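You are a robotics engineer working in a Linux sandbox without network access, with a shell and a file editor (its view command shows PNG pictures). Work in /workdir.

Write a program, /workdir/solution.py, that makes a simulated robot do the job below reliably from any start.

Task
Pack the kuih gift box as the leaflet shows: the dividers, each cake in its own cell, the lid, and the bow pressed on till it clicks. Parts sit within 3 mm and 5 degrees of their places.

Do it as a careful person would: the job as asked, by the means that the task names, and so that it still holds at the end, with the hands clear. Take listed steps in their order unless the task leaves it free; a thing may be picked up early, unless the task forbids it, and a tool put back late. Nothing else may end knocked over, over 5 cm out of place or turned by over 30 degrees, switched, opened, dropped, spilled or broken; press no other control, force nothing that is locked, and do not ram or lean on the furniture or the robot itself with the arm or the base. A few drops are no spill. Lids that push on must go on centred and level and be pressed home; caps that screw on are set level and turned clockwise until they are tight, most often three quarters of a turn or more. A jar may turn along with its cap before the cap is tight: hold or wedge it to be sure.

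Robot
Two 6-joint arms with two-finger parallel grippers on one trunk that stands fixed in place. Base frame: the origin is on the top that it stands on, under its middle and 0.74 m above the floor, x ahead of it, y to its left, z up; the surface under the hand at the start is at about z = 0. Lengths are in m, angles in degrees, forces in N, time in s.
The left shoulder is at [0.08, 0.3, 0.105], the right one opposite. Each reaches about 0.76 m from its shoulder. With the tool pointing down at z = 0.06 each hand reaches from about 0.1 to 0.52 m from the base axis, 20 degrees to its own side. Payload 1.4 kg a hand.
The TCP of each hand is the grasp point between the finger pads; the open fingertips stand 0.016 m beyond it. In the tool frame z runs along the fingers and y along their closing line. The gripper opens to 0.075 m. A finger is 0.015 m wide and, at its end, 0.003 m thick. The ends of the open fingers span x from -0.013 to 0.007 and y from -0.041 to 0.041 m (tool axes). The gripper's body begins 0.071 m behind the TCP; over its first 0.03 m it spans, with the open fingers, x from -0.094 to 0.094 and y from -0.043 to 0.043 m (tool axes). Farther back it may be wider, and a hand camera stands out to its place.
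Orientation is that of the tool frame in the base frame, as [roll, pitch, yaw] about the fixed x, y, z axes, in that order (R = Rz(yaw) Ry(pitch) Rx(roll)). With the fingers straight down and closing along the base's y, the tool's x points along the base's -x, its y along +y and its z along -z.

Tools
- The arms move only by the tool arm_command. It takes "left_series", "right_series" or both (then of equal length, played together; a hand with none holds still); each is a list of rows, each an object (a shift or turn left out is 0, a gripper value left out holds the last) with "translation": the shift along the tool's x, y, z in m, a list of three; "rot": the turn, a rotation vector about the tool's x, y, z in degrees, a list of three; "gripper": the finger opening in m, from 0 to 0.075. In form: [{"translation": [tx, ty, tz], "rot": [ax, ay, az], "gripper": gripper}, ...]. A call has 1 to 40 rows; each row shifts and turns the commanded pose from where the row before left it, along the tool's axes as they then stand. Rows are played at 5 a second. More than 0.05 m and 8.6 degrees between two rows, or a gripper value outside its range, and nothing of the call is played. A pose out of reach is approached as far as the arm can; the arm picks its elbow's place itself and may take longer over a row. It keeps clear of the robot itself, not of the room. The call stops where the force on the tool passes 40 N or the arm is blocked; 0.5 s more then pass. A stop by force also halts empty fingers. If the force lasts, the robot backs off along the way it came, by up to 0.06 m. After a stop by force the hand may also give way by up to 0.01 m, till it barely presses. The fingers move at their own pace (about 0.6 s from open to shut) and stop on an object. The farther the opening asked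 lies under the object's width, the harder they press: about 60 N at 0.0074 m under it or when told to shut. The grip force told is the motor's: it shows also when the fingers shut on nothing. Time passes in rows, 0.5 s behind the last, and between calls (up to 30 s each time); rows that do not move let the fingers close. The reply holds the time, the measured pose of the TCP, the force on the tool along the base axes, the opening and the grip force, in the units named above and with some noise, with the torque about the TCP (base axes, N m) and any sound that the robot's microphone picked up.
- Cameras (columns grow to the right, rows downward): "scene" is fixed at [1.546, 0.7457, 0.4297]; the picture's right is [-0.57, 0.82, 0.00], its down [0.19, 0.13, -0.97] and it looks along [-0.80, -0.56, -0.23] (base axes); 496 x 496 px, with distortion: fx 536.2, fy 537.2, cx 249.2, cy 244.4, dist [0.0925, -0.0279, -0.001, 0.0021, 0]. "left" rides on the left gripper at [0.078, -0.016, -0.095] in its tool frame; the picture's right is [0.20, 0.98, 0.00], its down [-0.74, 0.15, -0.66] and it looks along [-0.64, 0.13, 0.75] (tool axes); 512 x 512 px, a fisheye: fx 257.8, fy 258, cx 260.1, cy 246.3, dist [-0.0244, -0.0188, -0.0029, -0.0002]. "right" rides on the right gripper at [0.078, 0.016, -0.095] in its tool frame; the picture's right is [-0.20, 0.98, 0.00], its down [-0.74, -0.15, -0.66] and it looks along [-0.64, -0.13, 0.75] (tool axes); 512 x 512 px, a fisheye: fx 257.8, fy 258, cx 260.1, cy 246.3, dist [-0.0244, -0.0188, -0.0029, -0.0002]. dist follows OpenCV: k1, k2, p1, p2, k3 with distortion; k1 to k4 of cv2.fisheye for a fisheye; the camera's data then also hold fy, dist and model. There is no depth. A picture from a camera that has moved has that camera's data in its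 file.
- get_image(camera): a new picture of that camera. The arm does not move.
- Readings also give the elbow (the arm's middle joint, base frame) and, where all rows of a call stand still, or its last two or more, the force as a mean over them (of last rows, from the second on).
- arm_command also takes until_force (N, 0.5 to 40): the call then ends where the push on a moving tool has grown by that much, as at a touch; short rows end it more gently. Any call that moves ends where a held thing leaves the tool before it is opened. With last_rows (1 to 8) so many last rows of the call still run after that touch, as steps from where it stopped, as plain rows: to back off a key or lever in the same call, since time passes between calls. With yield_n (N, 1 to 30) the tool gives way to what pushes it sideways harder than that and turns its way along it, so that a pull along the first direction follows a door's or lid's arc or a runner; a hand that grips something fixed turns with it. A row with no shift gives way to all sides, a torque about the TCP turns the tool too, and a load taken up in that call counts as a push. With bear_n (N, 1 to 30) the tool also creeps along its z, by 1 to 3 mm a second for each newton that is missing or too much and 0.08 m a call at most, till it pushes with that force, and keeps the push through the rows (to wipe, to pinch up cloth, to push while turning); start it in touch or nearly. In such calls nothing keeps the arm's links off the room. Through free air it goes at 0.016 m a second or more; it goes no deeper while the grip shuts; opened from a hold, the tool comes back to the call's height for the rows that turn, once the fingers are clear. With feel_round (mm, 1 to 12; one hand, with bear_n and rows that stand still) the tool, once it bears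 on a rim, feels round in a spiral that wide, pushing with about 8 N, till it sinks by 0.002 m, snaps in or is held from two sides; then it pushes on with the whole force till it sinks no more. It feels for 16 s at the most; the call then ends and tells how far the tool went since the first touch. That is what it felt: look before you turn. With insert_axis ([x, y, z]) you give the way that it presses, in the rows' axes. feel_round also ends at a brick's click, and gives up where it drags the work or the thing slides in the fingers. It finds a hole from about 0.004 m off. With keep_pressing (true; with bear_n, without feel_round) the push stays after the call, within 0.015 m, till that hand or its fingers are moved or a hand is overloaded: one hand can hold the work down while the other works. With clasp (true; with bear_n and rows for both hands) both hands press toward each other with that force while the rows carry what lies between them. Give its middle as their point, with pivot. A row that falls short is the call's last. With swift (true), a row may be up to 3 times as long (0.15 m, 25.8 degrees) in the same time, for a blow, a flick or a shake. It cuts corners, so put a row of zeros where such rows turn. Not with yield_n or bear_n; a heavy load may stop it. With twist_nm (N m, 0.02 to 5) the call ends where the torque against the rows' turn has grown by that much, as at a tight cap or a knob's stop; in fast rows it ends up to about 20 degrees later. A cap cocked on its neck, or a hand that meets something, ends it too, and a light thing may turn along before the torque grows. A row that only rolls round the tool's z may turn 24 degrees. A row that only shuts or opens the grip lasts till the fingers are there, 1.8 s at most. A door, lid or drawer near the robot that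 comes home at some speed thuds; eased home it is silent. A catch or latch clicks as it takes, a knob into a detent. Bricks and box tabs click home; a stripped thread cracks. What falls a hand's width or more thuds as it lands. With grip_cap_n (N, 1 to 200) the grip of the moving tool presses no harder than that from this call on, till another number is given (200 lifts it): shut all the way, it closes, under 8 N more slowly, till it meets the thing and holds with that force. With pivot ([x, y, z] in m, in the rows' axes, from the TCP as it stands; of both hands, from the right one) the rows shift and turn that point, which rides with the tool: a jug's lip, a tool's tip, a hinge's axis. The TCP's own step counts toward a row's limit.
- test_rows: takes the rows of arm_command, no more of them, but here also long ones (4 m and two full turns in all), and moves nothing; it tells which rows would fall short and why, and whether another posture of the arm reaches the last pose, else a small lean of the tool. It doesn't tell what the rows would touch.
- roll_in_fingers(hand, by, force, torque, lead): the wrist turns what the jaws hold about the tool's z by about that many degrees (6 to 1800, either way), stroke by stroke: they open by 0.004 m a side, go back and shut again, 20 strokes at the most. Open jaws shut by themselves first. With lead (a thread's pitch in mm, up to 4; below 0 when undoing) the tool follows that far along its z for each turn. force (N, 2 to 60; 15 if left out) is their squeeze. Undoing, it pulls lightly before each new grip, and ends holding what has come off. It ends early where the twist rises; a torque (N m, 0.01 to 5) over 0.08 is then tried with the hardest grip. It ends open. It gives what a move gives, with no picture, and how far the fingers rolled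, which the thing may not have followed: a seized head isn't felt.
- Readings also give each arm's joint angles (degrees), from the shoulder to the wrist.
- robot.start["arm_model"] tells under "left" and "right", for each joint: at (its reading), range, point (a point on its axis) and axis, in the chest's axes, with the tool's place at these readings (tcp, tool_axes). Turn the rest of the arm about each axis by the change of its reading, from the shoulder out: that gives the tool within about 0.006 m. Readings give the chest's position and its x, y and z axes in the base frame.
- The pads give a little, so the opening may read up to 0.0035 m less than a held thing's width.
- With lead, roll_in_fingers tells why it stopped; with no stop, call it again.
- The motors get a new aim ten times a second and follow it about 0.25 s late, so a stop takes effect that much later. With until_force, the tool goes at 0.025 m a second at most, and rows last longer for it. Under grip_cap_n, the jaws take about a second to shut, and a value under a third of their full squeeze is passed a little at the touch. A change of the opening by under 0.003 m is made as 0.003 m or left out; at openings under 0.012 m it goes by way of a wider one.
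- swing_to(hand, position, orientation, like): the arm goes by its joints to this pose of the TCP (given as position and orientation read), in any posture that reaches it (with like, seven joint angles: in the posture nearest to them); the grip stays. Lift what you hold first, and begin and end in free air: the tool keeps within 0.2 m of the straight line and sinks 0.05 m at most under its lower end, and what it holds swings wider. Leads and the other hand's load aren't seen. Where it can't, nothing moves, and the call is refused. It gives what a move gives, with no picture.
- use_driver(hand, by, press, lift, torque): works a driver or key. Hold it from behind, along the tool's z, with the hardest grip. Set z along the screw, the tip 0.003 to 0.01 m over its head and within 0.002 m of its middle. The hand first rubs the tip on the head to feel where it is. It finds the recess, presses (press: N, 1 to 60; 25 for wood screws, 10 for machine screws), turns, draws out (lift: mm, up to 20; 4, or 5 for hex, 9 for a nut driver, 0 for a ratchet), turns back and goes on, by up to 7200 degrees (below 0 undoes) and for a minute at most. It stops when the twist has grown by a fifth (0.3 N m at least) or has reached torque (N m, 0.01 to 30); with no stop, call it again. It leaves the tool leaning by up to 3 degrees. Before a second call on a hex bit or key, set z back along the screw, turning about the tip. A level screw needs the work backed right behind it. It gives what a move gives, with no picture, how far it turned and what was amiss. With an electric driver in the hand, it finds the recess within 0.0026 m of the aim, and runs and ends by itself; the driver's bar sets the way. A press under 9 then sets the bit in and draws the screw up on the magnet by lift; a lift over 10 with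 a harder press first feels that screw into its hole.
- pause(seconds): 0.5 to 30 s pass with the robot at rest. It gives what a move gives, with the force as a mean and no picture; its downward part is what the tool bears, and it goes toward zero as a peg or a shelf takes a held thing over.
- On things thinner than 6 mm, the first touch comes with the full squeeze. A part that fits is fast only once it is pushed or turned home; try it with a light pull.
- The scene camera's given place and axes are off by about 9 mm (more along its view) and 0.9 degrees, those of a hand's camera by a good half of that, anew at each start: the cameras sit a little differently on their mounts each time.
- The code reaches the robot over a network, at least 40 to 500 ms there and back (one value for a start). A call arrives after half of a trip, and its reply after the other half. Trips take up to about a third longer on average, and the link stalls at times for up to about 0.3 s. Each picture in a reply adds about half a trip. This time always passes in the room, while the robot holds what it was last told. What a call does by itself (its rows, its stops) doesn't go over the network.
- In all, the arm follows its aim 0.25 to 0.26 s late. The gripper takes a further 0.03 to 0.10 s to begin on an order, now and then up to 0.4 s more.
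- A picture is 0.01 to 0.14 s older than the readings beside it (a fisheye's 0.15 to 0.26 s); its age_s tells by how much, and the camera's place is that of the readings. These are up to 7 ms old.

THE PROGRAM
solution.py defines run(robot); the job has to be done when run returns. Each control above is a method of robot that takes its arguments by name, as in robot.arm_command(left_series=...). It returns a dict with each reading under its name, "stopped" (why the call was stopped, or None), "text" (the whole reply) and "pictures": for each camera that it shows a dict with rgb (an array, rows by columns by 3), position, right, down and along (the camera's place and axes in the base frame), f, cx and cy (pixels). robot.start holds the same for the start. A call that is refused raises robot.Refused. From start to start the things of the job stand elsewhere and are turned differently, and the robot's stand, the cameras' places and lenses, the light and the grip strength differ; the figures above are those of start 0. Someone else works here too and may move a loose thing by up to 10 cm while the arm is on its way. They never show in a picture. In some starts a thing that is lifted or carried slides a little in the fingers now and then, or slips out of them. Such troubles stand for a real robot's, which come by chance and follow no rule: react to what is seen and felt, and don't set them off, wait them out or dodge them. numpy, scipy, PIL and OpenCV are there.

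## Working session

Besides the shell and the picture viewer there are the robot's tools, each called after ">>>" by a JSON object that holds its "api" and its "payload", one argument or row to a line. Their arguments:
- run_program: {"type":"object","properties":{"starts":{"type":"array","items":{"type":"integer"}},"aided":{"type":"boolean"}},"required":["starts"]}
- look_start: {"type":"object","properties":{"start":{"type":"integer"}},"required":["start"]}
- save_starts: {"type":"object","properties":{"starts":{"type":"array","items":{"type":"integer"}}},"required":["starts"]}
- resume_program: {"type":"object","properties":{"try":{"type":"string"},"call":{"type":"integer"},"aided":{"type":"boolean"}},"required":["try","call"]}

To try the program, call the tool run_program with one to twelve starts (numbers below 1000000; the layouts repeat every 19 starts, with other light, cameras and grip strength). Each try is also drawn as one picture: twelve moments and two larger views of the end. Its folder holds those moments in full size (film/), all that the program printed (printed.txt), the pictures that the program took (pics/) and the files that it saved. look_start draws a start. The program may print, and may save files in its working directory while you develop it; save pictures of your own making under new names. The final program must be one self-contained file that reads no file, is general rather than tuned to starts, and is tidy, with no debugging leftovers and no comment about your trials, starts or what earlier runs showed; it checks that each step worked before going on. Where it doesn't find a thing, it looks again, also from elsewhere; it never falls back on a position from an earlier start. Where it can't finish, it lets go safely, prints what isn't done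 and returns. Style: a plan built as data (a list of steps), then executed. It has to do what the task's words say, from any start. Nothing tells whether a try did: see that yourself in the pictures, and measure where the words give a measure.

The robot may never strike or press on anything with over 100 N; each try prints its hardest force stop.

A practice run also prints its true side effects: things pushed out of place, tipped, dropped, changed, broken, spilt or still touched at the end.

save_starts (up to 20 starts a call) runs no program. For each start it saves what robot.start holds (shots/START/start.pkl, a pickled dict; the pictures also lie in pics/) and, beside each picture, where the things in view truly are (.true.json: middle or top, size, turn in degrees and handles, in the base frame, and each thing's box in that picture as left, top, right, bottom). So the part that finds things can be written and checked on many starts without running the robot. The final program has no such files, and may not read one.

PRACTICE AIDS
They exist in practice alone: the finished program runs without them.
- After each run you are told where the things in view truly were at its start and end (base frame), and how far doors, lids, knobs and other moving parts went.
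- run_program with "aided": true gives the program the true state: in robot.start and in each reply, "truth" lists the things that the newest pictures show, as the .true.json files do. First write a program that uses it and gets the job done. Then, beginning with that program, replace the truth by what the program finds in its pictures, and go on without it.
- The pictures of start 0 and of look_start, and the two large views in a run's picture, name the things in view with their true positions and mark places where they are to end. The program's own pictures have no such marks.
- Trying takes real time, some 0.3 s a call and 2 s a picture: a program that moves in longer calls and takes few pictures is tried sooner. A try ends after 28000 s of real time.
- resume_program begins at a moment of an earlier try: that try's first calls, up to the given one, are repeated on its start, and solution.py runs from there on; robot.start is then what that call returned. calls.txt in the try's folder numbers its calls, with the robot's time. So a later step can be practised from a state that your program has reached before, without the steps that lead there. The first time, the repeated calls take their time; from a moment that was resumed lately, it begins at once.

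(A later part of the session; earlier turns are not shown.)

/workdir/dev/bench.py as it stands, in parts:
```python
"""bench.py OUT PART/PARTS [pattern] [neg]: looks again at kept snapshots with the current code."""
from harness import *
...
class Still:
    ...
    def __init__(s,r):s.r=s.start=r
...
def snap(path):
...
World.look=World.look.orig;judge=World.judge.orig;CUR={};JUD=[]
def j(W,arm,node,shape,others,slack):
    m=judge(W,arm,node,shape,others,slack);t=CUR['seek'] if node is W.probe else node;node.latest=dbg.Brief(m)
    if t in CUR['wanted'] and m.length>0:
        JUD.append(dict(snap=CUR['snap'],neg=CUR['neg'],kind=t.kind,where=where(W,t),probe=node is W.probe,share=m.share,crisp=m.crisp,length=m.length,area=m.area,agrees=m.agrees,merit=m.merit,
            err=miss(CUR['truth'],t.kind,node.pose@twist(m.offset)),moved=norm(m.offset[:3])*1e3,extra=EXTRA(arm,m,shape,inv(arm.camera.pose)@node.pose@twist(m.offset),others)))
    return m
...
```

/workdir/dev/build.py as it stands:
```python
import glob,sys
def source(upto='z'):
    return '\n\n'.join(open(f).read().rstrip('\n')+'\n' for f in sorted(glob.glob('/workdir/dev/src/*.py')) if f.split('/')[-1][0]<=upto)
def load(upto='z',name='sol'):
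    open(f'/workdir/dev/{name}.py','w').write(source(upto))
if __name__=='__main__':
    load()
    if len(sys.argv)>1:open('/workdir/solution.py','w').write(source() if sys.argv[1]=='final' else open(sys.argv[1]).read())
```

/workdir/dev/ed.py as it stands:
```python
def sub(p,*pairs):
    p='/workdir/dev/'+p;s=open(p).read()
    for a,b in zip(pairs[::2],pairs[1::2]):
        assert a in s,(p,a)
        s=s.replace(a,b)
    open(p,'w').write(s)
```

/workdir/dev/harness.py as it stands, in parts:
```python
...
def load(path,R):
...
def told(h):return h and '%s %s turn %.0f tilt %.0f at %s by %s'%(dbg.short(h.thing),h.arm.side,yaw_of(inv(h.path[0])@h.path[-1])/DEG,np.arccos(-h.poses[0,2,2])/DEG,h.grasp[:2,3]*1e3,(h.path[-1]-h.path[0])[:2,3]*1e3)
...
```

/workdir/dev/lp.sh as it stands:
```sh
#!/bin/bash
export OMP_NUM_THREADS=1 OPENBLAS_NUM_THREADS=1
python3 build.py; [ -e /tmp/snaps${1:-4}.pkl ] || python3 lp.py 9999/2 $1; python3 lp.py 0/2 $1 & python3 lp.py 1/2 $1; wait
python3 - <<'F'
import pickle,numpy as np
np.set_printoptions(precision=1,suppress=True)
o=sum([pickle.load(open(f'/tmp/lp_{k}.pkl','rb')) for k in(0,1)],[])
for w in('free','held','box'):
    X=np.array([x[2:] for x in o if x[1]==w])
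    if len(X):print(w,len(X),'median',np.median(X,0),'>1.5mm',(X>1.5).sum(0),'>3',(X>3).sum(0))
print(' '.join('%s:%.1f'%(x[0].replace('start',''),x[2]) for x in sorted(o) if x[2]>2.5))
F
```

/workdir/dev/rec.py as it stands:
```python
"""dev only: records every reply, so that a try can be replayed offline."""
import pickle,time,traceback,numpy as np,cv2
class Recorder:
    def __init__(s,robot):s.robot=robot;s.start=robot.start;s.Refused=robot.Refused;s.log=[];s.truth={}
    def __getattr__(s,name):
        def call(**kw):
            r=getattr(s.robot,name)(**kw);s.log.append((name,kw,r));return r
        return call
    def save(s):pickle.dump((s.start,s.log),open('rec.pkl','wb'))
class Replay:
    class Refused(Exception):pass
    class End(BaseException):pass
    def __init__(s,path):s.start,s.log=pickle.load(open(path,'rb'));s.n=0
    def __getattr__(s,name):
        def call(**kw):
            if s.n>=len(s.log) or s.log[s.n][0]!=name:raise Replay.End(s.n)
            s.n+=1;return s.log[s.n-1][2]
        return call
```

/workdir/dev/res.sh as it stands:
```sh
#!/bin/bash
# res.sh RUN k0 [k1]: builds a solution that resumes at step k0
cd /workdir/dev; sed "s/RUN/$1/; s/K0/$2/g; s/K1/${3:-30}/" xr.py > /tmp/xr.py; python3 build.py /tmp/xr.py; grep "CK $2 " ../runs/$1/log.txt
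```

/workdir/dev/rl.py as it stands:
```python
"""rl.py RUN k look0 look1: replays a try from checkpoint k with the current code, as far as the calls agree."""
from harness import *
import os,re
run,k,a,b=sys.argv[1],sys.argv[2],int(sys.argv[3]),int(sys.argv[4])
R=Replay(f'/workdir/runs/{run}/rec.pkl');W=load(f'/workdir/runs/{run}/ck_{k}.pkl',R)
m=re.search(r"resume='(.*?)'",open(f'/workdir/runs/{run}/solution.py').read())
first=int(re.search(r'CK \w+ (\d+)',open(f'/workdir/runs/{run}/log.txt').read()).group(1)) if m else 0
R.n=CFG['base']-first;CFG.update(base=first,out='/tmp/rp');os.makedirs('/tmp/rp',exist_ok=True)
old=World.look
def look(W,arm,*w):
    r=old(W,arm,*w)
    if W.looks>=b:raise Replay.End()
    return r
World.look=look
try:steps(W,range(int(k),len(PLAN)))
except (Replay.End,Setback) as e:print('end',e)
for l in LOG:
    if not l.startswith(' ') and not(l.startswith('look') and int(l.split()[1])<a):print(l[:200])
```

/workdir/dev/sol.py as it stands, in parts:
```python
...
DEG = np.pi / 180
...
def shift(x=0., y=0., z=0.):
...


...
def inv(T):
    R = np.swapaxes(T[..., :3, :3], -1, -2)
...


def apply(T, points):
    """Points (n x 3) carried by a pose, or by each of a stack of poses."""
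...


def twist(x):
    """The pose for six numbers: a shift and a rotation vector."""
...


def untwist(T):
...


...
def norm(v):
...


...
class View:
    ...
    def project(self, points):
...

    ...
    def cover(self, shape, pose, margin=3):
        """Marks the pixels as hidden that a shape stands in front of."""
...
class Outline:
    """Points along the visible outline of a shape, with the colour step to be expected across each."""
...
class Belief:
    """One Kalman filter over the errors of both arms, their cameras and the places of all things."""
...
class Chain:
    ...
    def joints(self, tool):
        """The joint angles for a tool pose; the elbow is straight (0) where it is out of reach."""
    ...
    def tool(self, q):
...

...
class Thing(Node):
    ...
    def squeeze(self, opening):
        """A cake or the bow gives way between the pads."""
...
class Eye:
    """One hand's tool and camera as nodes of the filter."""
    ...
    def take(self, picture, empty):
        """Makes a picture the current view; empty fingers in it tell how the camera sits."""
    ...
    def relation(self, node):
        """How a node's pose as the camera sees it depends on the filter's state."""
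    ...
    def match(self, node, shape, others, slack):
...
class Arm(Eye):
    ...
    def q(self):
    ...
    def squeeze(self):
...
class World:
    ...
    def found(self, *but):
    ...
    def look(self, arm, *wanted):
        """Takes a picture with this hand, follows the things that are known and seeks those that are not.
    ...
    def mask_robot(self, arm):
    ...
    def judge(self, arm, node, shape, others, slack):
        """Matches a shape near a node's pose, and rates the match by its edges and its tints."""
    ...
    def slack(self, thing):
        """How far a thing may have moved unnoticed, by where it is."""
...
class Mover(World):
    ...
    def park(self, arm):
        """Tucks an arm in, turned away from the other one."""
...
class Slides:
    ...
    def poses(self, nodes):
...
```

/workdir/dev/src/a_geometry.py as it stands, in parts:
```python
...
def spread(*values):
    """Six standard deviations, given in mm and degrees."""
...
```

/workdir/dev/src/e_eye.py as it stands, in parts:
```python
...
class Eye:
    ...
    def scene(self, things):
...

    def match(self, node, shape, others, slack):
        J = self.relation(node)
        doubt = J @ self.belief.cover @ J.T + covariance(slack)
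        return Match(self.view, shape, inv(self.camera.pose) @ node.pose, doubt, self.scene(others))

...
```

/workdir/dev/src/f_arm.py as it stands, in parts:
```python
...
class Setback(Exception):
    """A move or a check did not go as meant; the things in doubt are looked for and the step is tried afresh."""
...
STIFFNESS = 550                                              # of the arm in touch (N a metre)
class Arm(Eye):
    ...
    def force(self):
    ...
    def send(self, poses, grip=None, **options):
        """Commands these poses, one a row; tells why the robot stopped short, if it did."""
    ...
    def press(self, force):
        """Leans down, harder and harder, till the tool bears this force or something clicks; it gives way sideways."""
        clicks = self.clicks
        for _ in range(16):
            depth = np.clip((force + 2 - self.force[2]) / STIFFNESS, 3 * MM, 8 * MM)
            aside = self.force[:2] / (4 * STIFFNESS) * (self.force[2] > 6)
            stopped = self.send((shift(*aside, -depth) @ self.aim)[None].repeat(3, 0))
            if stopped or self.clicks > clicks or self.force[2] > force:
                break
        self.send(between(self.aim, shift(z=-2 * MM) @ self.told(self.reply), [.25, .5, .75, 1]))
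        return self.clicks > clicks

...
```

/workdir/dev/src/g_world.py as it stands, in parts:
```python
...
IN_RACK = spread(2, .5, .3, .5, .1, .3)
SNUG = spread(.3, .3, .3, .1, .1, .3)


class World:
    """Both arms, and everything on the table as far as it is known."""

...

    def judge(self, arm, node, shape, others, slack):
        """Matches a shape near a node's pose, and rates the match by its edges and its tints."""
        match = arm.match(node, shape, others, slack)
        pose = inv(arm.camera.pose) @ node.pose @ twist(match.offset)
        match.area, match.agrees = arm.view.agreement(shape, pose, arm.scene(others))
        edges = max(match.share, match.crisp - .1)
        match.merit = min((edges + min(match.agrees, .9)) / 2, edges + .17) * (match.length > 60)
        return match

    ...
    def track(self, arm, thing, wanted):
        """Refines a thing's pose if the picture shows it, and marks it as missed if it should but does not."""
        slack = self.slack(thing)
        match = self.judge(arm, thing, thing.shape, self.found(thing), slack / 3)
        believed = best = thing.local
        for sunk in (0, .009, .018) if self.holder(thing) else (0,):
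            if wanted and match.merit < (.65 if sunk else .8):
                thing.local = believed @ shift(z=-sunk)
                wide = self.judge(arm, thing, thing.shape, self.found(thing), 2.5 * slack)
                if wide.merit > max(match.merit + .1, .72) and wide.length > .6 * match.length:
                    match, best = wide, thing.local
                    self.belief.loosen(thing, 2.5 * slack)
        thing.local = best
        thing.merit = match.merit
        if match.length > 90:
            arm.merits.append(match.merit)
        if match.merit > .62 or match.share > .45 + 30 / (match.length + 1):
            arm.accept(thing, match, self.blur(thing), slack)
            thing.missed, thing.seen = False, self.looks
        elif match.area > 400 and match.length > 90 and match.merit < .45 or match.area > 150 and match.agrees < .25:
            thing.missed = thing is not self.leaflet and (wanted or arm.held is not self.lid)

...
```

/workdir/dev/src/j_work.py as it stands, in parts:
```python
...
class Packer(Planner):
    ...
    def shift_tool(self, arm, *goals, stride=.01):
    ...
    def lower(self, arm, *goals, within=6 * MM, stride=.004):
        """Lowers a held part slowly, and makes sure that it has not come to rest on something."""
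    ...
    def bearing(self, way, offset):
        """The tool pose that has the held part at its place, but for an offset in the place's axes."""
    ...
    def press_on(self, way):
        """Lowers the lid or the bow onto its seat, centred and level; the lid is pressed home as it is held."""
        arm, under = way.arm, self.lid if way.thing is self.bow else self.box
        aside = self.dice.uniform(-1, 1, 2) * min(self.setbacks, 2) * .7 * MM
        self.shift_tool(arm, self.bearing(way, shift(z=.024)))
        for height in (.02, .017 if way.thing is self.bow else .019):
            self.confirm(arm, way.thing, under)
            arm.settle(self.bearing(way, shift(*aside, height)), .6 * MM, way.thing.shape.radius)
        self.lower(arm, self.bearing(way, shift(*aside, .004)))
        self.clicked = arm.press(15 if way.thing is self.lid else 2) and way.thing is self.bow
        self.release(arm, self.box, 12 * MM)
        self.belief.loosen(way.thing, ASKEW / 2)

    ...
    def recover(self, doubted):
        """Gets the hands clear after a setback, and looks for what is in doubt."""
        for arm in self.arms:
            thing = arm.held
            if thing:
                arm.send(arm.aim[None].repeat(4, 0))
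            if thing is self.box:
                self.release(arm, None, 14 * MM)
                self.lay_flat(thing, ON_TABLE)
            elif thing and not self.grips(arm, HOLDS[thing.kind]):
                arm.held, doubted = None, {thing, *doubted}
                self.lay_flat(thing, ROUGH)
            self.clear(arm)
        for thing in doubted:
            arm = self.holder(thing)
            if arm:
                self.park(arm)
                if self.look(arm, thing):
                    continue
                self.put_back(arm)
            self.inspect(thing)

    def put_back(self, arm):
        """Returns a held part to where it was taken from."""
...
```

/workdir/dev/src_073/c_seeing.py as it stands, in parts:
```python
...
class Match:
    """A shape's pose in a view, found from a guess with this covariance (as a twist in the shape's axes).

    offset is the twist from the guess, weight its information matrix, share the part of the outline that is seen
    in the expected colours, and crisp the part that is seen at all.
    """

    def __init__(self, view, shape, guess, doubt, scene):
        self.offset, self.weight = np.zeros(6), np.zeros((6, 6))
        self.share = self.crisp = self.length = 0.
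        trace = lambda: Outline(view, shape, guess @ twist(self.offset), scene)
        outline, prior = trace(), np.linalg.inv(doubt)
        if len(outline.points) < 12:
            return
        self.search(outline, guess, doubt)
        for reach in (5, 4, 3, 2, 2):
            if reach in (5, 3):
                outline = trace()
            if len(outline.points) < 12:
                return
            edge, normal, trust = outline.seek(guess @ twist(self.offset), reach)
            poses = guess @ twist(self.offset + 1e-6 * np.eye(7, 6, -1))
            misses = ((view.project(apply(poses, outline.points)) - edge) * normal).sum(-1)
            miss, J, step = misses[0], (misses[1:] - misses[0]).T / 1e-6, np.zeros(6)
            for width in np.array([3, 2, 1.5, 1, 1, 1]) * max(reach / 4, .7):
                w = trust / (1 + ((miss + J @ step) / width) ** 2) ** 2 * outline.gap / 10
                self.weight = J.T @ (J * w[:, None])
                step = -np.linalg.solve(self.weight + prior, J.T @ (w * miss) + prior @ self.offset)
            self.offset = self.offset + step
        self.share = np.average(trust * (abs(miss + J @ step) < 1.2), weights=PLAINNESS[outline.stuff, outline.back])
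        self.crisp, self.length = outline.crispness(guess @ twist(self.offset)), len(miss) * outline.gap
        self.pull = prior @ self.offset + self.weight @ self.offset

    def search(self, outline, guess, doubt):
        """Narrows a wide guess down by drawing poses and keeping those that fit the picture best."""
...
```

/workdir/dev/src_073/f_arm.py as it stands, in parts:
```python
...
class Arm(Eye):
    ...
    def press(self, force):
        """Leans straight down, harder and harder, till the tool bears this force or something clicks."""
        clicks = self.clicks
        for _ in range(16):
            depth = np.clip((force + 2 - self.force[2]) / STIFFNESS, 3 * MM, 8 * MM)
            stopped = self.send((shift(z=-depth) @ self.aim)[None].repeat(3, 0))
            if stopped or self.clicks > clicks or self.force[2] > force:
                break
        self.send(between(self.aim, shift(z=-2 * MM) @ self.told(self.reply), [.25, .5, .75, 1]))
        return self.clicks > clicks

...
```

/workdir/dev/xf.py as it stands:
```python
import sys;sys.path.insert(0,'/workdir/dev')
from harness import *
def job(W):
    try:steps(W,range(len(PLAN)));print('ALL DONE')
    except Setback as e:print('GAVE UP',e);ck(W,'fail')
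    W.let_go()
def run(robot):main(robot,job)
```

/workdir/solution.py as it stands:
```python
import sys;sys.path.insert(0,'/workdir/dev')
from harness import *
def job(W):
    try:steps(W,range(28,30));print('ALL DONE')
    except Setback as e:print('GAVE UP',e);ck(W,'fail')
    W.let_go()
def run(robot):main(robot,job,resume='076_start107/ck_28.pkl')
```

```bash
cd /workdir/dev; python3 - <<'E'
from ed import sub
sub('src/g_world.py','''            if wanted and match.merit < (.65 if sunk else .8):
''','''            if wanted and (not sunk or match.merit < .65):
''','''                if wide.merit > max(match.merit + .1, .72) and wide.length > .6 * match.length:
''','''                better = wide.merit > match.merit + .1 or wide.fit > match.fit + .2
                if better and wide.merit > .72 and wide.length > .6 * match.length:
''','''        match.merit = min(''','''        match.fit = match.share + match.crisp + match.agrees
        match.merit = min(''')
E
time ./lp.sh
```

```text
free 106 median [1.4 0.3 0.2 0.2] >1.5mm [49  1  4  3] >3 [26  0  1  1]
held 66 median [0.1 0.7 0.8 0.9] >1.5mm [ 0 12 19 23] >3 [ 0  0  8 10]
box 102 median [0.6 0.3 0.2 0.2] >1.5mm [19  2  1  9] >3 [4 2 1 8]
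064_0_057:4.2 064_10_068:4.5 064_10_070:10.3 064_3_069:3.3 064_3_071:70.8 064_3_146:2.9 064_3_179:2.5 065_23_071:2.6 065_23_073:4.1 065_24_058:5.3 065_24_060:5.3 065_25_068:2.7 065_25_070:97.1 065_25_073:97.8 065_25_076:80.4 065_25_079:87.8 065_25_136:2.6 065_25_138:86.9 065_25_141:71.8 065_25_144:68.3 065_25_147:45.5 071_31_060:5.4 071_32_060:5.7 071_32_062:14.3 071_33_052:6.9 071_33_054:7.7 071_34_059:10.5 071_34_061:3.7 071_34_067:19.7 071_36_057:6.1 071_36_059:3.8 076_106_126:4.0 076_107_130:4.4 079_107_130:3.9 079_107_134:3.1
real	3m27.180s
user	6m38.426s
sys	0m3.993s
```

```bash
cd /workdir/dev; cat > lo.py <<'E'
from bench import *
for name in sys.argv[1:]:
    W,arm,wanted,truth=snap(f'/workdir/snap/{name}.pkl');t=W.lid;keep=t.local
    arm.take(W.robot.r['pictures'][arm.side],arm.held is None);W.mask_robot(arm)
    if arm.held:arm.held.squeeze(arm.opening)
    J=arm.relation(t);print(name,'doubt',np.sqrt(np.diag(J@W.belief.cover@J.T))/U);seen=[]
    def show(tag,m):
        o=untwist(inv(keep)@t.local@twist(m.offset))/U
        if all(norm(o-s)>.7 for s in seen) or tag in('near','wide'):seen.append(o);print('  ',tag,o,'%.2f %.2f %.2f len %d merit %.2f'%(m.share,m.crisp,m.agrees,m.length,m.merit))
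    show('near',judge(W,arm,t,t.shape,W.found(t),W.slack(t)/3));show('wide',judge(W,arm,t,t.shape,W.found(t),W.slack(t)*2.5))
    for dx,dy in itertools.product((0,-4,4),(0,-4,4)):
        t.local=keep@shift(dx*MM,dy*MM);show((dx,dy),judge(W,arm,t,t.shape,W.found(t),W.slack(t)/3))
E
python3 lo.py 079_start107_130 079_start107_134 079_start107_135 079_start107_136
```

```text
079_start107_130 doubt [2.2 2.3 2.2 1.8 1.8 2.5]
   near [ 3.4 -1.7  1.  -3.  -5.7 -0.7] 0.63 0.90 1.23 len 1565 merit 0.85
   wide [ 3.5 -1.6  1.1 -3.  -5.7 -0.6] 0.64 0.89 1.22 len 1570 merit 0.85
079_start107_134 doubt [1.1 1.1 1.1 0.3 0.3 0.9]
   near [-2.8 -0.6  1.4 -0.4 -0.2  0.1] 0.75 0.92 1.08 len 1425 merit 0.86
   wide [-2.9 -0.6  1.4 -0.4 -0.3  0.1] 0.77 0.93 1.07 len 1425 merit 0.86
   (0, 4) [ 0.6  0.3 -0.5  0.1  0.1  0.1] 0.75 0.95 1.31 len 1443 merit 0.87
   (4, 0) [ 3.9  1.  -2.4  0.4  0.4  0.2] 0.75 0.81 1.21 len 1442 merit 0.82
079_start107_135 doubt [0.5 0.5 0.5 0.2 0.2 0.2]
   near [-0.4  0.4 -0.4  0.  -0.1 -0.1] 0.75 0.92 0.98 len 1518 merit 0.86
   wide [-0.5  0.4 -0.4  0.1 -0.2 -0.1] 0.75 0.92 0.99 len 1518 merit 0.86
079_start107_136 doubt [0.3 0.3 0.3 0.2 0.2 0.1]
   near [-0.  -0.6 -0.2  0.1 -0.1 -0.2] 0.73 0.93 0.92 len 1494 merit 0.86
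   wide [-0.1 -0.5 -0.3  0.1 -0.1 -0.2] 0.72 0.93 0.94 len 1499 merit 0.86
   (0, 4) [ 0.2  5.3  0.   0.   0.  -0.3] 0.38 0.57 0.51 len 1439 merit 0.49
```

```bash
cd /workdir/dev; python3 - <<'E'
from ed import sub
sub('src/c_seeing.py','''    """A shape's pose in a view, found from a guess with this covariance (as a twist in the shape's axes).

''','''    """A shape's pose in a view, found from a guess with this covariance (as a twist in the shape's axes).

    The fit begins at the start, a twist from the guess, or else where a search has ended.
''','''    def __init__(self, view, shape, guess, doubt, scene):
        self.offset, self.weight = np.zeros(6), np.zeros((6, 6))''','''    def __init__(self, view, shape, guess, doubt, scene, start=None):
        self.offset, self.weight = np.zeros(6) if start is None else start, np.zeros((6, 6))''',
'''        self.search(outline, guess, doubt)
''','''        if start is None:
            self.search(outline, guess, doubt)
''')
sub('src/e_eye.py','''    def match(self, node, shape, others, slack):''','''    def match(self, node, shape, others, slack, start=None):''','''doubt, self.scene(others))''','''doubt, self.scene(others), start)''')
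sub('src/g_world.py','''    def judge(self, arm, node, shape, others, slack):''','''    def judge(self, arm, node, shape, others, slack, start=None):''','''arm.match(node, shape, others, slack)''','''arm.match(node, shape, others, slack, start)''',
'''        believed = best = thing.local
''','''        for start in STRIPE_STARTS if wanted and thing is self.lid else ():
            rival = self.judge(arm, thing, thing.shape, self.found(thing), slack / 3, start + match.offset * TILTS)
            if rival.fit > match.fit + .05 and rival.length > .8 * match.length:
                match = rival
        believed = best = thing.local
''','''SNUG = spread(.3, .3, .3, .1, .1, .3)
''','''SNUG = spread(.3, .3, .3, .1, .1, .3)
# A fit can slip by the width of the lid's gilt stripe, so it is tried from each of these offsets as well.
STRIPE_STARTS = [spread(x, y, 0, 0, 0, 0) for x in (0, -3.5, 3.5) for y in (0, -3.5, 3.5)]
TILTS = np.repeat([0, 1], 3)
''')
sub('bench.py','def j(W,arm,node,shape,others,slack):\n    m=judge(W,arm,node,shape,others,slack);','def j(W,arm,node,shape,others,slack,*a):\n    m=judge(W,arm,node,shape,others,slack,*a);')
E
grep -n "def spread" -A3 src/a_geometry.py; time ./lp.sh
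```

```text
102:def spread(*values):
103-    """Six standard deviations, given in mm and degrees."""
104-    return np.array(values) * np.repeat([MM, DEG], 3)
105-
free 106 median [1.4 0.3 0.2 0.3] >1.5mm [50  0  3  4] >3 [26  0  0  1]
held 66 median [0.1 0.7 0.8 1.1] >1.5mm [ 0 12 20 25] >3 [ 0  0  8 10]
box 102 median [0.6 0.3 0.2 0.2] >1.5mm [18  0  2  7] >3 [3 0 2 6]
064_0_057:4.2 064_10_068:4.5 064_10_070:10.3 064_3_069:3.3 064_3_071:70.8 064_3_146:2.9 064_3_179:2.5 065_23_071:2.6 065_23_073:4.1 065_24_058:5.3 065_24_060:5.3 065_25_068:2.7 065_25_070:97.1 065_25_073:97.8 065_25_076:80.4 065_25_079:87.8 065_25_136:2.6 065_25_138:86.9 065_25_141:71.8 065_25_144:68.3 065_25_147:45.5 071_31_060:5.4 071_32_060:5.7 071_32_062:14.3 071_33_052:6.9 071_33_054:7.7 071_34_059:10.5 071_34_061:3.7 071_34_067:19.7 071_36_057:6.1 071_36_059:3.8 076_106_126:4.0 076_107_130:4.4 079_107_130:3.9
real	6m4.263s
user	11m45.455s
sys	0m5.514s
```

```bash
cd /workdir/dev; for r in 074_start105 072_start32 065_start24 065_start23; do echo $r; grep -B12 -m1 "bow is caught" ../runs/$r/log.txt | grep -v "^WAY" | sed 's/ miss.*//; s/lag \[[^]]*\] //; s/  */ /g; s/\[ /[/g' | awk '/^look/{l=$0} {p2=p1;p1=p0;p0=$0} END{print l; print p2; print p1}' | cut -c1-140; done
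```

```text
074_start105
look 130 right bow:43,81/232/5176/77 lid:87,88/1530/5652/123 inhand [10.8 0.2 25.5 -122.1 -93.7 38.9]
 456 t778 r 3 p [433.5 112. 85.8] F [4.6 4.9 1.3] w44.6 g7.3 
 457 t780 r 6 p [434.1 114.5 82.1] F [4.9 4.8 3.4] w44.6 g7.6 
072_start32
look 131 left bow:77,92/226/4798/93 lid:66,80/1325/3974/106 inhand [12.9 -0. 25.7 171.5 0. -54.7]
 446 t737 l 3 p [439.8 135.8 87.6] F [1. -0.6 1.1] w45.4 g7.8 
 447 t739 l 6 p [445.9 133.4 84.1] F [0.8 -0.3 3.2] w45.4 g7.8 
065_start24
look 130 left bow:88/204/4890/108 lid:72/1470/4054/120 inhand [6.9 -0.1 27.6 -173.4 -22.8 30.1]
 439 t725 l 3 p [415.5 191.7 88.1] F [1.8 0.1 1.1] w44.9 g6.4 
 440 t727 l 6 p [423.9 191.6 80. ] F [0.8 -0.7 1.9] w44.9 g2.9 
065_start23
look 144 right bow:68/196/3943/91 lid:89/1455/4495/140 inhand [10.8 0.1 25.8 -77.3 -133.9 19.3]
 518 t860 r 3 p [445.8 52.5 89.4] F [2.1 1.2 0.4] w44.1 g5.7 
 519 t862 r 6 p [446.5 53.3 83. ] F [0.2 0. 4.3] w44.4 g4.5 
```

```bash
cd /workdir/dev; cat > sv.py <<'E'
"""sv.py snap...: crops round the bow with outlines after a look with the current code."""
from bench import *
tiles=[]
for name in sys.argv[1:]:
    W,arm,wanted,truth=snap(f'/workdir/snap/{name}.pkl');CUR.update(snap='',neg=False,wanted=[],truth=truth);W.look(arm,*wanted)
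    rgb=W.robot.r['pictures'][arm.side]['rgb'];C=inv(arm.camera.pose)
    c=arm.view.project(apply(C@W.bow.pose,[(0,0,.006)]))[0].round().astype(int);S=3;H=72
    im=cv2.resize(np.ascontiguousarray(rgb[c[1]-H:c[1]+H,c[0]-H:c[0]+H,::-1]),None,fx=S,fy=S,interpolation=cv2.INTER_CUBIC)
    for t in(W.bow,W.lid):
        ol=Outline(arm.view,t.shape,C@t.pose,arm.scene(W.found(t)))
        for p in arm.view.project(apply(C@t.pose,ol.points)):cv2.circle(im,((p-c+H+.5)*S).astype(int).tolist(),1,(255,255,0),-1)
    im=im[::-1,::-1].copy();m=W.bow.latest
    cv2.putText(im,'%s %.0f'%(name.replace('start',''),m.share*100),(2,12),0,.5,(255,255,255));tiles.append(im)
while len(tiles)%3:tiles.append(tiles[0]*0)
cv2.imwrite('v.png',np.vstack([np.hstack(tiles[k:k+3]) for k in range(0,len(tiles),3)]))
E
python3 sv.py 074_start105_130 065_start24_130 065_start23_144 079_start107_139 079_start107_141 079_start107_145
```

```text
Traceback (most recent call last):
  File "/workdir/dev/sv.py", line 5, in <module>
    W,arm,wanted,truth=snap(f'/workdir/snap/{name}.pkl');CUR.update(snap='',neg=False,wanted=[],truth=truth);W.look(arm,*wanted)
                       ~~~~^^^^^^^^^^^^^^^^^^^^^^^^^^^^^
  File "/workdir/dev/bench.py", line 20, in snap
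    f=open(path,'rb');r,truth,side,wanted=pickle.load(f);R=Still(r)
FileNotFoundError: [Errno 2] No such file or directory: '/workdir/snap/065_start24_130.pkl'
```

View /workdir/dev/v.png

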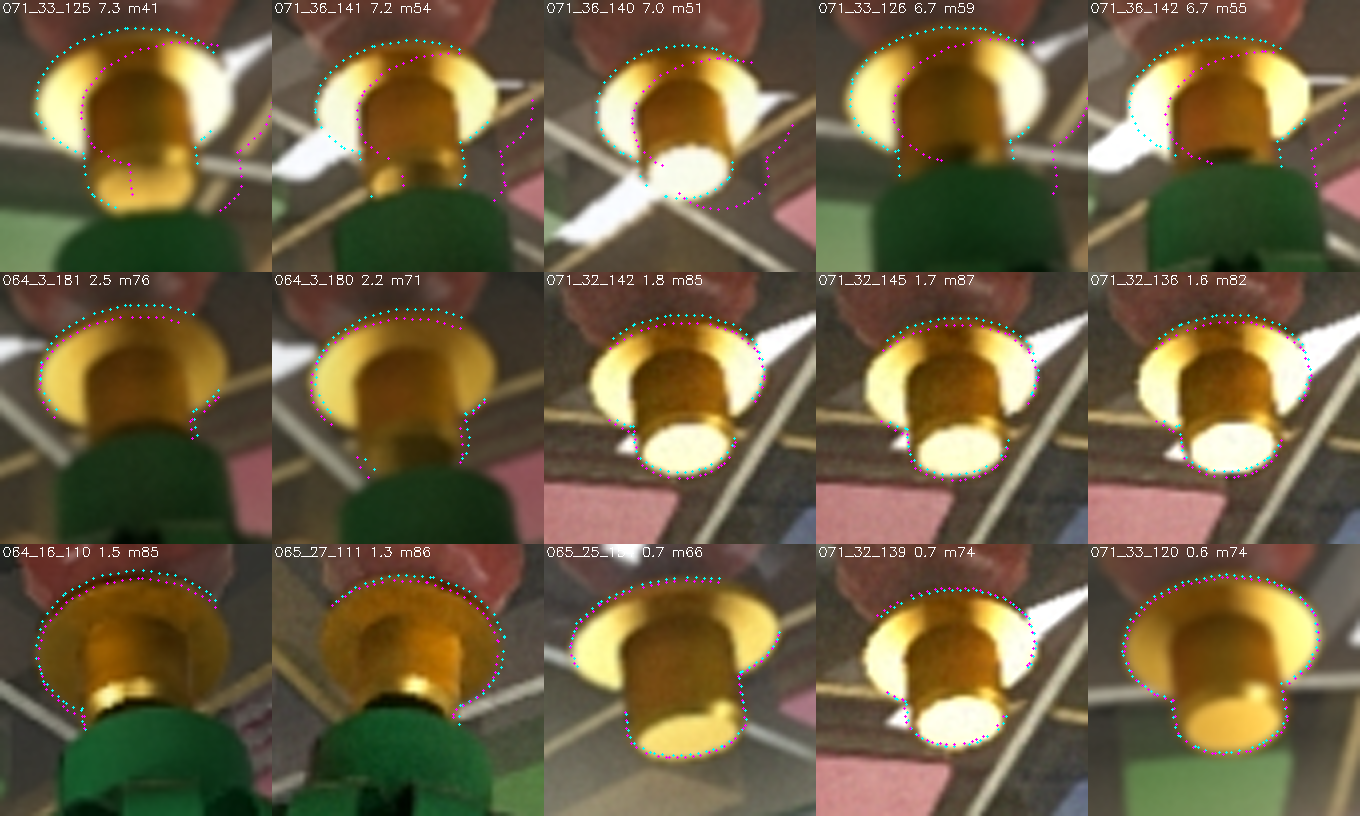

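```bash
cd /workdir/dev; ls ../snap | grep "074_start105_1[23]\|065_start2[34]_1[2-5]" | tr '\n' ' '; python3 sv.py 074_start105_126 074_start105_127 074_start105_130 079_start107_139 079_start107_141 079_start107_145
```

```text
065_start23_122.pkl 065_start23_123.pkl 065_start23_124.pkl 065_start23_125.pkl 065_start23_126.pkl 065_start23_127.pkl 065_start23_128.pkl 065_start23_129.pkl 065_start23_130.pkl 065_start23_131.pkl 065_start23_132.pkl 065_start23_133.pkl 065_start23_134.pkl 065_start23_135.pkl 065_start23_136.pkl 065_start24_120.pkl 065_start24_121.pkl 065_start24_122.pkl 065_start24_123.pkl 065_start24_124.pkl 065_start24_125.pkl 065_start24_126.pkl 074_start105_120.pkl 074_start105_121.pkl 074_start105_122.pkl 074_start105_123.pkl 074_start105_124.pkl 074_start105_125.pkl 074_start105_126.pkl 074_start105_127.pkl 074_start105_128.pkl 074_start105_129.pkl 074_start105_130.pkl 074_start105_131.pkl 074_start105_132.pkl 074_start105_133.pkl 074_start105_134.pkl 074_start105_135.pkl 074_start105_136.pkl 
```

View /workdir/dev/v.png

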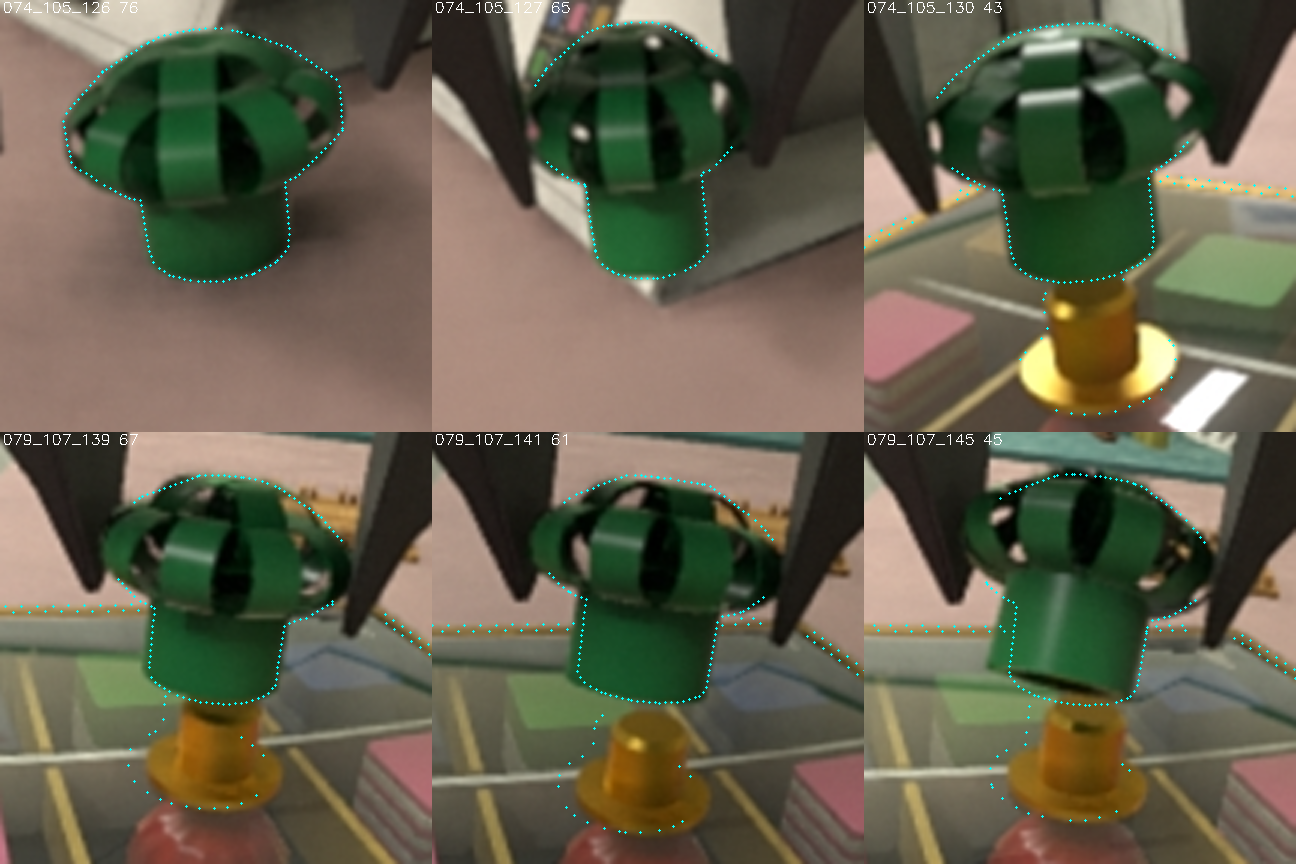

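```bash
cd /workdir/dev; grep " 43[6-9] t\| 44[0-9] t" ../runs/079_start107/log.txt | cut -c1-100; cat > pr2.py <<'E'
from harness import *
for run,a,b in(('076_start107',436,449),('079_start107',436-409,448-409)):
    st,lg=pickle.load(open(f'../runs/{run}/rec.pkl','rb'))
    e=Eye(Belief(),'right',pickle.load(open('../runs/076_start107/rec.pkl','rb'))[0])
    for n,k,r in lg[a:b]:
        T=e.told(r);q=e.chain.joints(T);poses=e.chain.tool(q+1e-6*np.eye(7,6,-1))
        J=np.c_[(poses[1:,:3,3]-poses[0,:3,3]),untwist(poses[1:]@inv(poses[0]))[:,3:]]/1e-6
        print(q[1:4]/DEG,'tau',(J@np.r_[r.get('right_mean force',r['right_ft_force']),r['right_torque']]).round(2).tolist(),'T',r['right_torque'])
    print()
E
python3 pr2.py
```

```text
  436 t764 r 6 p [351.4 241.7  67.1] lag [-0.3  0.8  2.7] F [6.1 8.6 0.9] w14.8 g53.0   miss [-0.8  
  437 t765 r 3 p [351.8 242.9  62.1] lag [-0.7 -0.5 -0.3] F [4.3 6.4 2.5] w14.8 g53.4  
  438 t766 r 3 p [352.3 243.4  61.2] lag [-1.2 -0.9 -7.4] F [2.8 4.3 2.5] w14.8 g52.9  
  439 t768 r 3 p [352.1 243.6  60.7] lag [ -1.5  -0.9 -14.9] F [2.7 4.7 5.6] w14.8 g53.3  
  440 t769 r 3 p [351.9 243.6  60.4] lag [ -1.2  -0.9 -22.5] F [2.5 2.6 8.2] w14.8 g52.9  
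  441 t771 r 3 p [351.6 243.8  59.8] lag [ -0.2   0.2 -30. ] F [0.5 0.3 9.6] w14.8 g53.0  
  442 t772 r 3 p [351.5 244.   59.2] lag [  0.2   0.2 -37.3] F [-0.2 -1.4 10.6] w14.8 g53.0  
  443 t773 r 3 p [351.1 244.3  59. ] lag [  0.3  -0.6 -45.1] F [-1.6 -3.6 11.9] w14.8 g53.2  
  444 t775 r 3 p [350.4 244.6  58.2] lag [ -0.1  -2.3 -52.3] F [-2.  -4.4 11.7] w14.8 g53.2  
  445 t776 r 3 p [350.3 244.6  57.8] lag [ -0.9  -4.4 -59.9] F [-1.5 -5.  14. ] w14.8 g53.1  
  446 t778 r 3 p [350.4 244.7  57.2] lag [ -1.7  -6.7 -64.6] F [-4.4 -9.1 13.8] w14.8 g53.3  
  447 t779 r 3 p [350.4 244.6  56.8] lag [ -3.6 -10.8 -70.1] F [-2.4 -6.5 15. ] w14.8 g53.2  
  448 t780 r 4 p [351.  243.9  60.2] lag [-0.7  0.8 -5.3] F [-4.9 -7.5 -2.6] w14.8 g52.8  
  449 t782 r 2 p [352.  245.8  61.7] lag [-1.5 -1.2 -6.9] F [-0.2 -0.2 -0.3] w27.8 g0.1  
[52.1 36.  48.2] tau [-0.01, 0.54, -0.21, -0.49, 0.05, -0.03] T [-0.04, 0.03, 0.02]
[52.1 37.2 46.5] tau [-0.27, -0.85, -1.25, -0.93, 0.06, -0.04] T [-0.07, 0.07, 0.03]
[51.5 38.8 44.6] tau [-0.27, -2.17, -2.61, -1.7, 0.05, 0.04] T [-0.14, 0.17, -0.03]
[50.9 40.6 43.1] tau [-0.45, -2.58, -2.28, -1.25, 0.13, 0.0] T [0.04, -0.04, -0.1]
[50.7 41.  42.6] tau [-0.48, -4.36, -2.94, -1.03, -0.01, 0.04] T [-0.16, 0.11, -0.02]
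[50.  42.6 41. ] tau [-0.34, -4.45, -2.75, -0.78, -0.04, 0.12] T [-0.17, 0.12, -0.09]
[49.8 43.4 40.2] tau [-0.16, -5.46, -3.25, -0.86, -0.12, 0.09] T [-0.2, 0.09, -0.06]
[49.7 43.7 39.8] tau [-0.88, -7.81, -4.58, -1.2, -0.0, 0.06] T [-0.19, 0.06, -0.08]
[49.3 44.7 38.8] tau [-0.61, -7.39, -3.86, -0.64, -0.1, 0.1] T [-0.25, 0.08, -0.08]
[48.9 45.8 37.7] tau [-0.59, -7.67, -3.68, -0.37, -0.15, 0.12] T [-0.25, 0.08, -0.08]
[49.6 46.  34.7] tau [-0.34, -6.45, -2.5, 0.19, -0.28, 0.19] T [-0.17, 0.14, -0.05]
[49.4 46.7 33.9] tau [-0.61, -8.57, -4.3, -0.73, -0.22, 0.12] T [-0.2, 0.1, -0.05]
[48.8 47.3 33.3] tau [0.44, 0.8, 0.82, 0.48, -0.12, 0.07] T [-0.01, 0.03, -0.01]

[52.  37.5 46.1] tau [-0.5, -1.6, -2.34, -1.74, 0.17, -0.03] T [-0.11, 0.1, -0.02]
[51.4 39.1 44.5] tau [-0.32, -1.45, -1.78, -1.14, 0.09, 0.05] T [-0.17, 0.15, -0.05]
[50.9 40.4 43.1] tau [-0.18, -3.36, -3.12, -1.68, 0.04, 0.04] T [-0.16, 0.09, -0.07]
[50.6 41.1 42.5] tau [-0.68, -4.82, -3.73, -1.63, 0.15, 0.01] T [-0.2, 0.05, -0.1]
[50.6 41.4 42.2] tau [-0.27, -5.51, -3.64, -1.21, -0.06, 0.07] T [-0.22, 0.09, -0.07]
[50.1 42.7 40.9] tau [-0.43, -6.07, -3.69, -1.03, -0.03, 0.07] T [-0.22, 0.06, -0.09]
[49.5 44.2 39.4] tau [-0.22, -6.76, -3.69, -0.75, -0.17, 0.09] T [-0.2, 0.05, -0.06]
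[48.9 45.7 37.8] tau [-0.34, -6.55, -3.39, -0.55, -0.12, 0.14] T [-0.23, 0.07, -0.12]
[48.1 48.  35.5] tau [-0.73, -7.95, -4.31, -0.93, -0.1, 0.08] T [-0.19, 0.06, -0.07]
[47.6 49.2 34.1] tau [-0.35, -7.57, -3.1, 0.04, -0.25, 0.17] T [-0.23, 0.05, -0.11]
[46.7 51.8 31.3] tau [-0.68, -8.5, -4.39, -0.89, -0.17, 0.1] T [-0.17, 0.04, -0.08]
[46.1 52.4 30.8] tau [0.43, 1.78, 2.92, 1.94, -0.22, 0.16] T [0.12, -0.01, -0.05]
```

```bash
cd /workdir/dev; cat > pr3.py <<'E'
from harness import *
import glob
np.set_printoptions(precision=2)
X=[];Y=[];ID=[]
for f in sorted(glob.glob('../runs/07[1-6]*/rec.pkl')):
    st,lg=pickle.load(open(f,'rb'))
    if 'left' not in st['pictures'] or 'arm_model' not in st:continue
    arms={s:Eye(Belief(),s,st) for s in('left','right')};aim={s:arms[s].told(st) for s in arms};first=None
    for n,k,r in lg:
        if n!='arm_command':continue
        for s,a in arms.items():
            rows=k.get(s+'_series')
            if not rows:continue
            before=aim[s]
            for row in rows:aim[s]=aim[s]@twist(np.r_[row['translation'],np.array(row['rot'])*DEG])
            T=a.told(r);q=a.chain.joints(T);d=(aim[s]-before)[:3,3]
            if r['stopped']:aim[s]=T
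            press=len(rows)==3 and np.abs(rows[0]['rot']).max()<1e-6 and np.abs(rows[1]['translation']).max()<1e-9 and d[2]<-.0025 and r[s+'_width']>.01
            if not press:first=None;continue
            poses=a.chain.tool(q+1e-6*np.eye(7,6,-1))
            J=np.c_[(poses[1:,:3,3]-poses[0,:3,3]),untwist(poses[1:]@inv(poses[0]))[:,3:]]/1e-6
            F=np.r_[r.get(s+'_mean force',r[s+'_ft_force']),r[s+'_torque']];lag=(a.chain.joints(aim[s])-q)/DEG
            if first is None:first=lag
            X.append(lag);Y.append(-J@F);ID.append(f[8:20])
X=np.array(X);Y=np.array(Y);print(len(X))
for j in range(6):
    A=np.c_[X[:,j],np.ones(len(X))];k=np.linalg.lstsq(A,Y[:,j],rcond=None)[0];print(j,k,'corr %.2f'%np.corrcoef(X[:,j],Y[:,j])[0,1],'sd',X[:,j].std().round(2),Y[:,j].std().round(2))
for i,x,y in zip(ID,X,Y):
    if i in('076_start107','076_start56/'):print(x[1:4],y[1:4])
E
python3 pr3.py
```

```text
124
0 [ 1.21 -0.11] corr 0.56 sd 0.19 0.41
1 [1.39 1.96] corr 0.93 sd 1.58 2.37
2 [1.28 1.16] corr 0.83 sd 0.72 1.11
3 [0.05 0.88] corr 0.15 sd 1.52 0.48
4 [0.16 0.  ] corr 0.65 sd 0.35 0.09
5 [ 0.08 -0.01] corr 0.33 sd 0.24 0.06
[-0.85  0.54 -1.53] [0.85 1.25 0.93]
[-0.19  0.59 -1.42] [2.17 2.61 1.7 ]
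[ 0.61  0.39 -1.54] [2.58 2.28 1.25]
[ 1.03  1.39 -2.72] [4.36 2.94 1.03]
[ 1.95  1.05 -2.69] [4.45 2.75 0.78]
[ 2.57  1.46 -3.42] [5.46 3.25 0.86]
[ 3.02  2.23 -4.54] [7.81 4.58 1.2 ]
[ 3.74  2.05 -4.69] [7.39 3.86 0.64]
[ 4.56  1.82 -4.8 ] [7.67 3.68 0.37]
[ 4.3   2.19 -2.8 ] [ 6.45  2.5  -0.19]
[ 5.09  2.31 -3.41] [8.57 4.3  0.73]
[ 0.54  0.88 -1.98] [1.43 1.59 0.17]
[ 1.29  2.2  -3.97] [3.21 3.45 0.28]
[ 2.05  2.75 -4.94] [3.82 3.95 0.2 ]
[ 0.88  1.02 -1.34] [1.44 1.62 0.19]
```

```bash
cd /workdir/dev; python3 - <<'E'
from ed import sub
sub('src/f_arm.py','''        """Leans down, harder and harder, till the tool bears this force or something clicks; it gives way sideways."""''',
'''        """Leans straight down, harder and harder, till the tool bears this force or something clicks."""''',
'''            aside = self.force[:2] / (4 * STIFFNESS) * (self.force[2] > 6)
            stopped = self.send((shift(*aside, -depth) @ self.aim)[None].repeat(3, 0))''','''            stopped = self.send((shift(z=-depth) @ self.aim)[None].repeat(3, 0))''')
sub('src/j_work.py','''        self.lower(arm, self.bearing(way, shift(*aside, .004)))
        self.clicked = arm.press(15 if''','''        goal = self.bearing(way, shift(*aside, .004))
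        self.shift_tool(arm, goal, stride=.004)
        short = (arm.pose - goal)[:3, 3]
        if short[2] > 6 * MM or norm(short[:2]) > 4.5 * MM:
            raise Setback(f'the {way.thing.kind} is caught on its way down', way.thing, under)
        self.clicked = arm.press(8 if''',
'''            if arm:
                self.park(arm)
                if self.look(arm, thing):
                    continue
                self.put_back(arm)
''','''            if arm and thing is not self.bow:       # the round bow can hang askew without showing it
                self.park(arm)
                if self.look(arm, thing):
                    continue
            if arm:
                self.put_back(arm)
''')
E
python3 build.py; python3 rl.py 076_start106 28 120 140 | cut -c1-120 | tail -12; ./res.sh 076_start107 28
```

```text
end 447
CK 28 413
STEP press the lid on
WAY lid right 1.8 tilt 44 at [ 4.9  2.8 36.4]
WAY lid right 1.8 tilt 44 at [ 4.9  2.8 36.4]
look 120 right lid:81,96/1650/3708/131  
look 121 right lid:78,94/1685/3411/105  
look 122 right lid:78,92/1560/3505/111  inhand [  21.6    0.3   28.6 -152.   -40.7   61.8]
look 123 right lid:74,95/1565/3499/113 box:68,82/840/10228/77  inhand [  21.6    0.3   28.6 -152.   -40.7   61.8]
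look 124 right lid:79,98/1560/3221/119 box:49,72/720/16735/47  inhand [  21.5    0.3   28.7 -152.   -40.7   61.8]
look 125 right lid:81,97/1555/3173/125 box:46,75/940/14895/47  inhand [  21.5    0.3   28.7 -152.   -40.7   61.8]
CK 28 409
```

>>> {"api": "resume_program", "payload": {
  "try": "076_start107",
  "call": 409,
  "aided": true
}}

```text
start 107: the program ran to its end; ended at 864 s after 80 calls; force stops 0; side effects: none; picture: runs/080_start107/film.png
truly, at the start (base frame, m): gift box middle [0.525, 0.142, 0.019], turned 0.0 degrees; yellow divider middle [0.753, 0.171, 0.017], turned 177.0 degrees; yellow divider middle [0.751, 0.139, 0.017], turned 177.0 degrees; white divider middle [0.75, 0.107, 0.017], turned 177.0 degrees; white divider middle [0.748, 0.075, 0.017], turned 177.0 degrees; yellow tapioca cake middle [0.271, 0.001, 0.018], turned 167.0 degrees; pink layer cake middle [0.346, 0.056, 0.018], turned 174.0 degrees; blue rice cake middle [0.206, 0.01, 0.018], turned 170.0 degrees; green rice cake middle [0.337, -0.009, 0.018], turned 177.0 degrees; red bean cake middle [0.216, 0.076, 0.017], turned 173.0 degrees; green rice cake middle [0.327, -0.074, 0.018], turned 169.0 degrees; blue rice cake middle [0.196, -0.055, 0.018], turned 176.0 degrees; pink layer cake middle [0.281, 0.066, 0.018], turned 172.0 degrees; yellow tapioca cake middle [0.262, -0.065, 0.018], turned 168.0 degrees; clear lid middle [0.715, -0.147, 0.016], turned -73.0 degrees; ribbon bow middle [0.375, -0.218, 0.018], turned -71.0 degrees
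truly, at the end (base frame, m): gift box middle [0.355, 0.251, 0.019], turned 15.0 degrees; yellow divider middle [0.363, 0.221, 0.017], turned -165.0 degrees; yellow divider middle [0.347, 0.28, 0.017], turned -165.0 degrees; white divider middle [0.384, 0.258, 0.017], turned 105.0 degrees; white divider middle [0.325, 0.242, 0.017], turned 105.0 degrees; yellow tapioca cake middle [0.31, 0.175, 0.02], turned -165.0 degrees; pink layer cake middle [0.339, 0.31, 0.02], turned 105.0 degrees; blue rice cake middle [0.429, 0.208, 0.02], turned -75.0 degrees; green rice cake middle [0.294, 0.234, 0.02], turned -165.0 degrees; red bean cake middle [0.354, 0.251, 0.019], turned -156.0 degrees; green rice cake middle [0.412, 0.267, 0.02], turned -165.0 degrees; blue rice cake middle [0.28, 0.294, 0.02], turned -75.0 degrees; pink layer cake middle [0.371, 0.192, 0.02], turned 105.0 degrees; yellow tapioca cake middle [0.397, 0.326, 0.02], turned -75.0 degrees; clear lid middle [0.356, 0.252, 0.042], turned 15.0 degrees; ribbon bow middle [0.356, 0.252, 0.061], turned -23.0 degrees
ALL DONE
SCORE 15 parts, worst gc 2.4 mm, yd 0 deg | 0.5 0.5 1.0 1.2 2.3 1.2 0.2 0.2 0.7 0.3 2.4 1.9 1.0 1.4 1.4
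real 136s cpu 13s looks 139 calls 488
```

```bash
cd /workdir/dev; python3 build.py xf.py; cp -r src src_081
```

```text
(no output)
```

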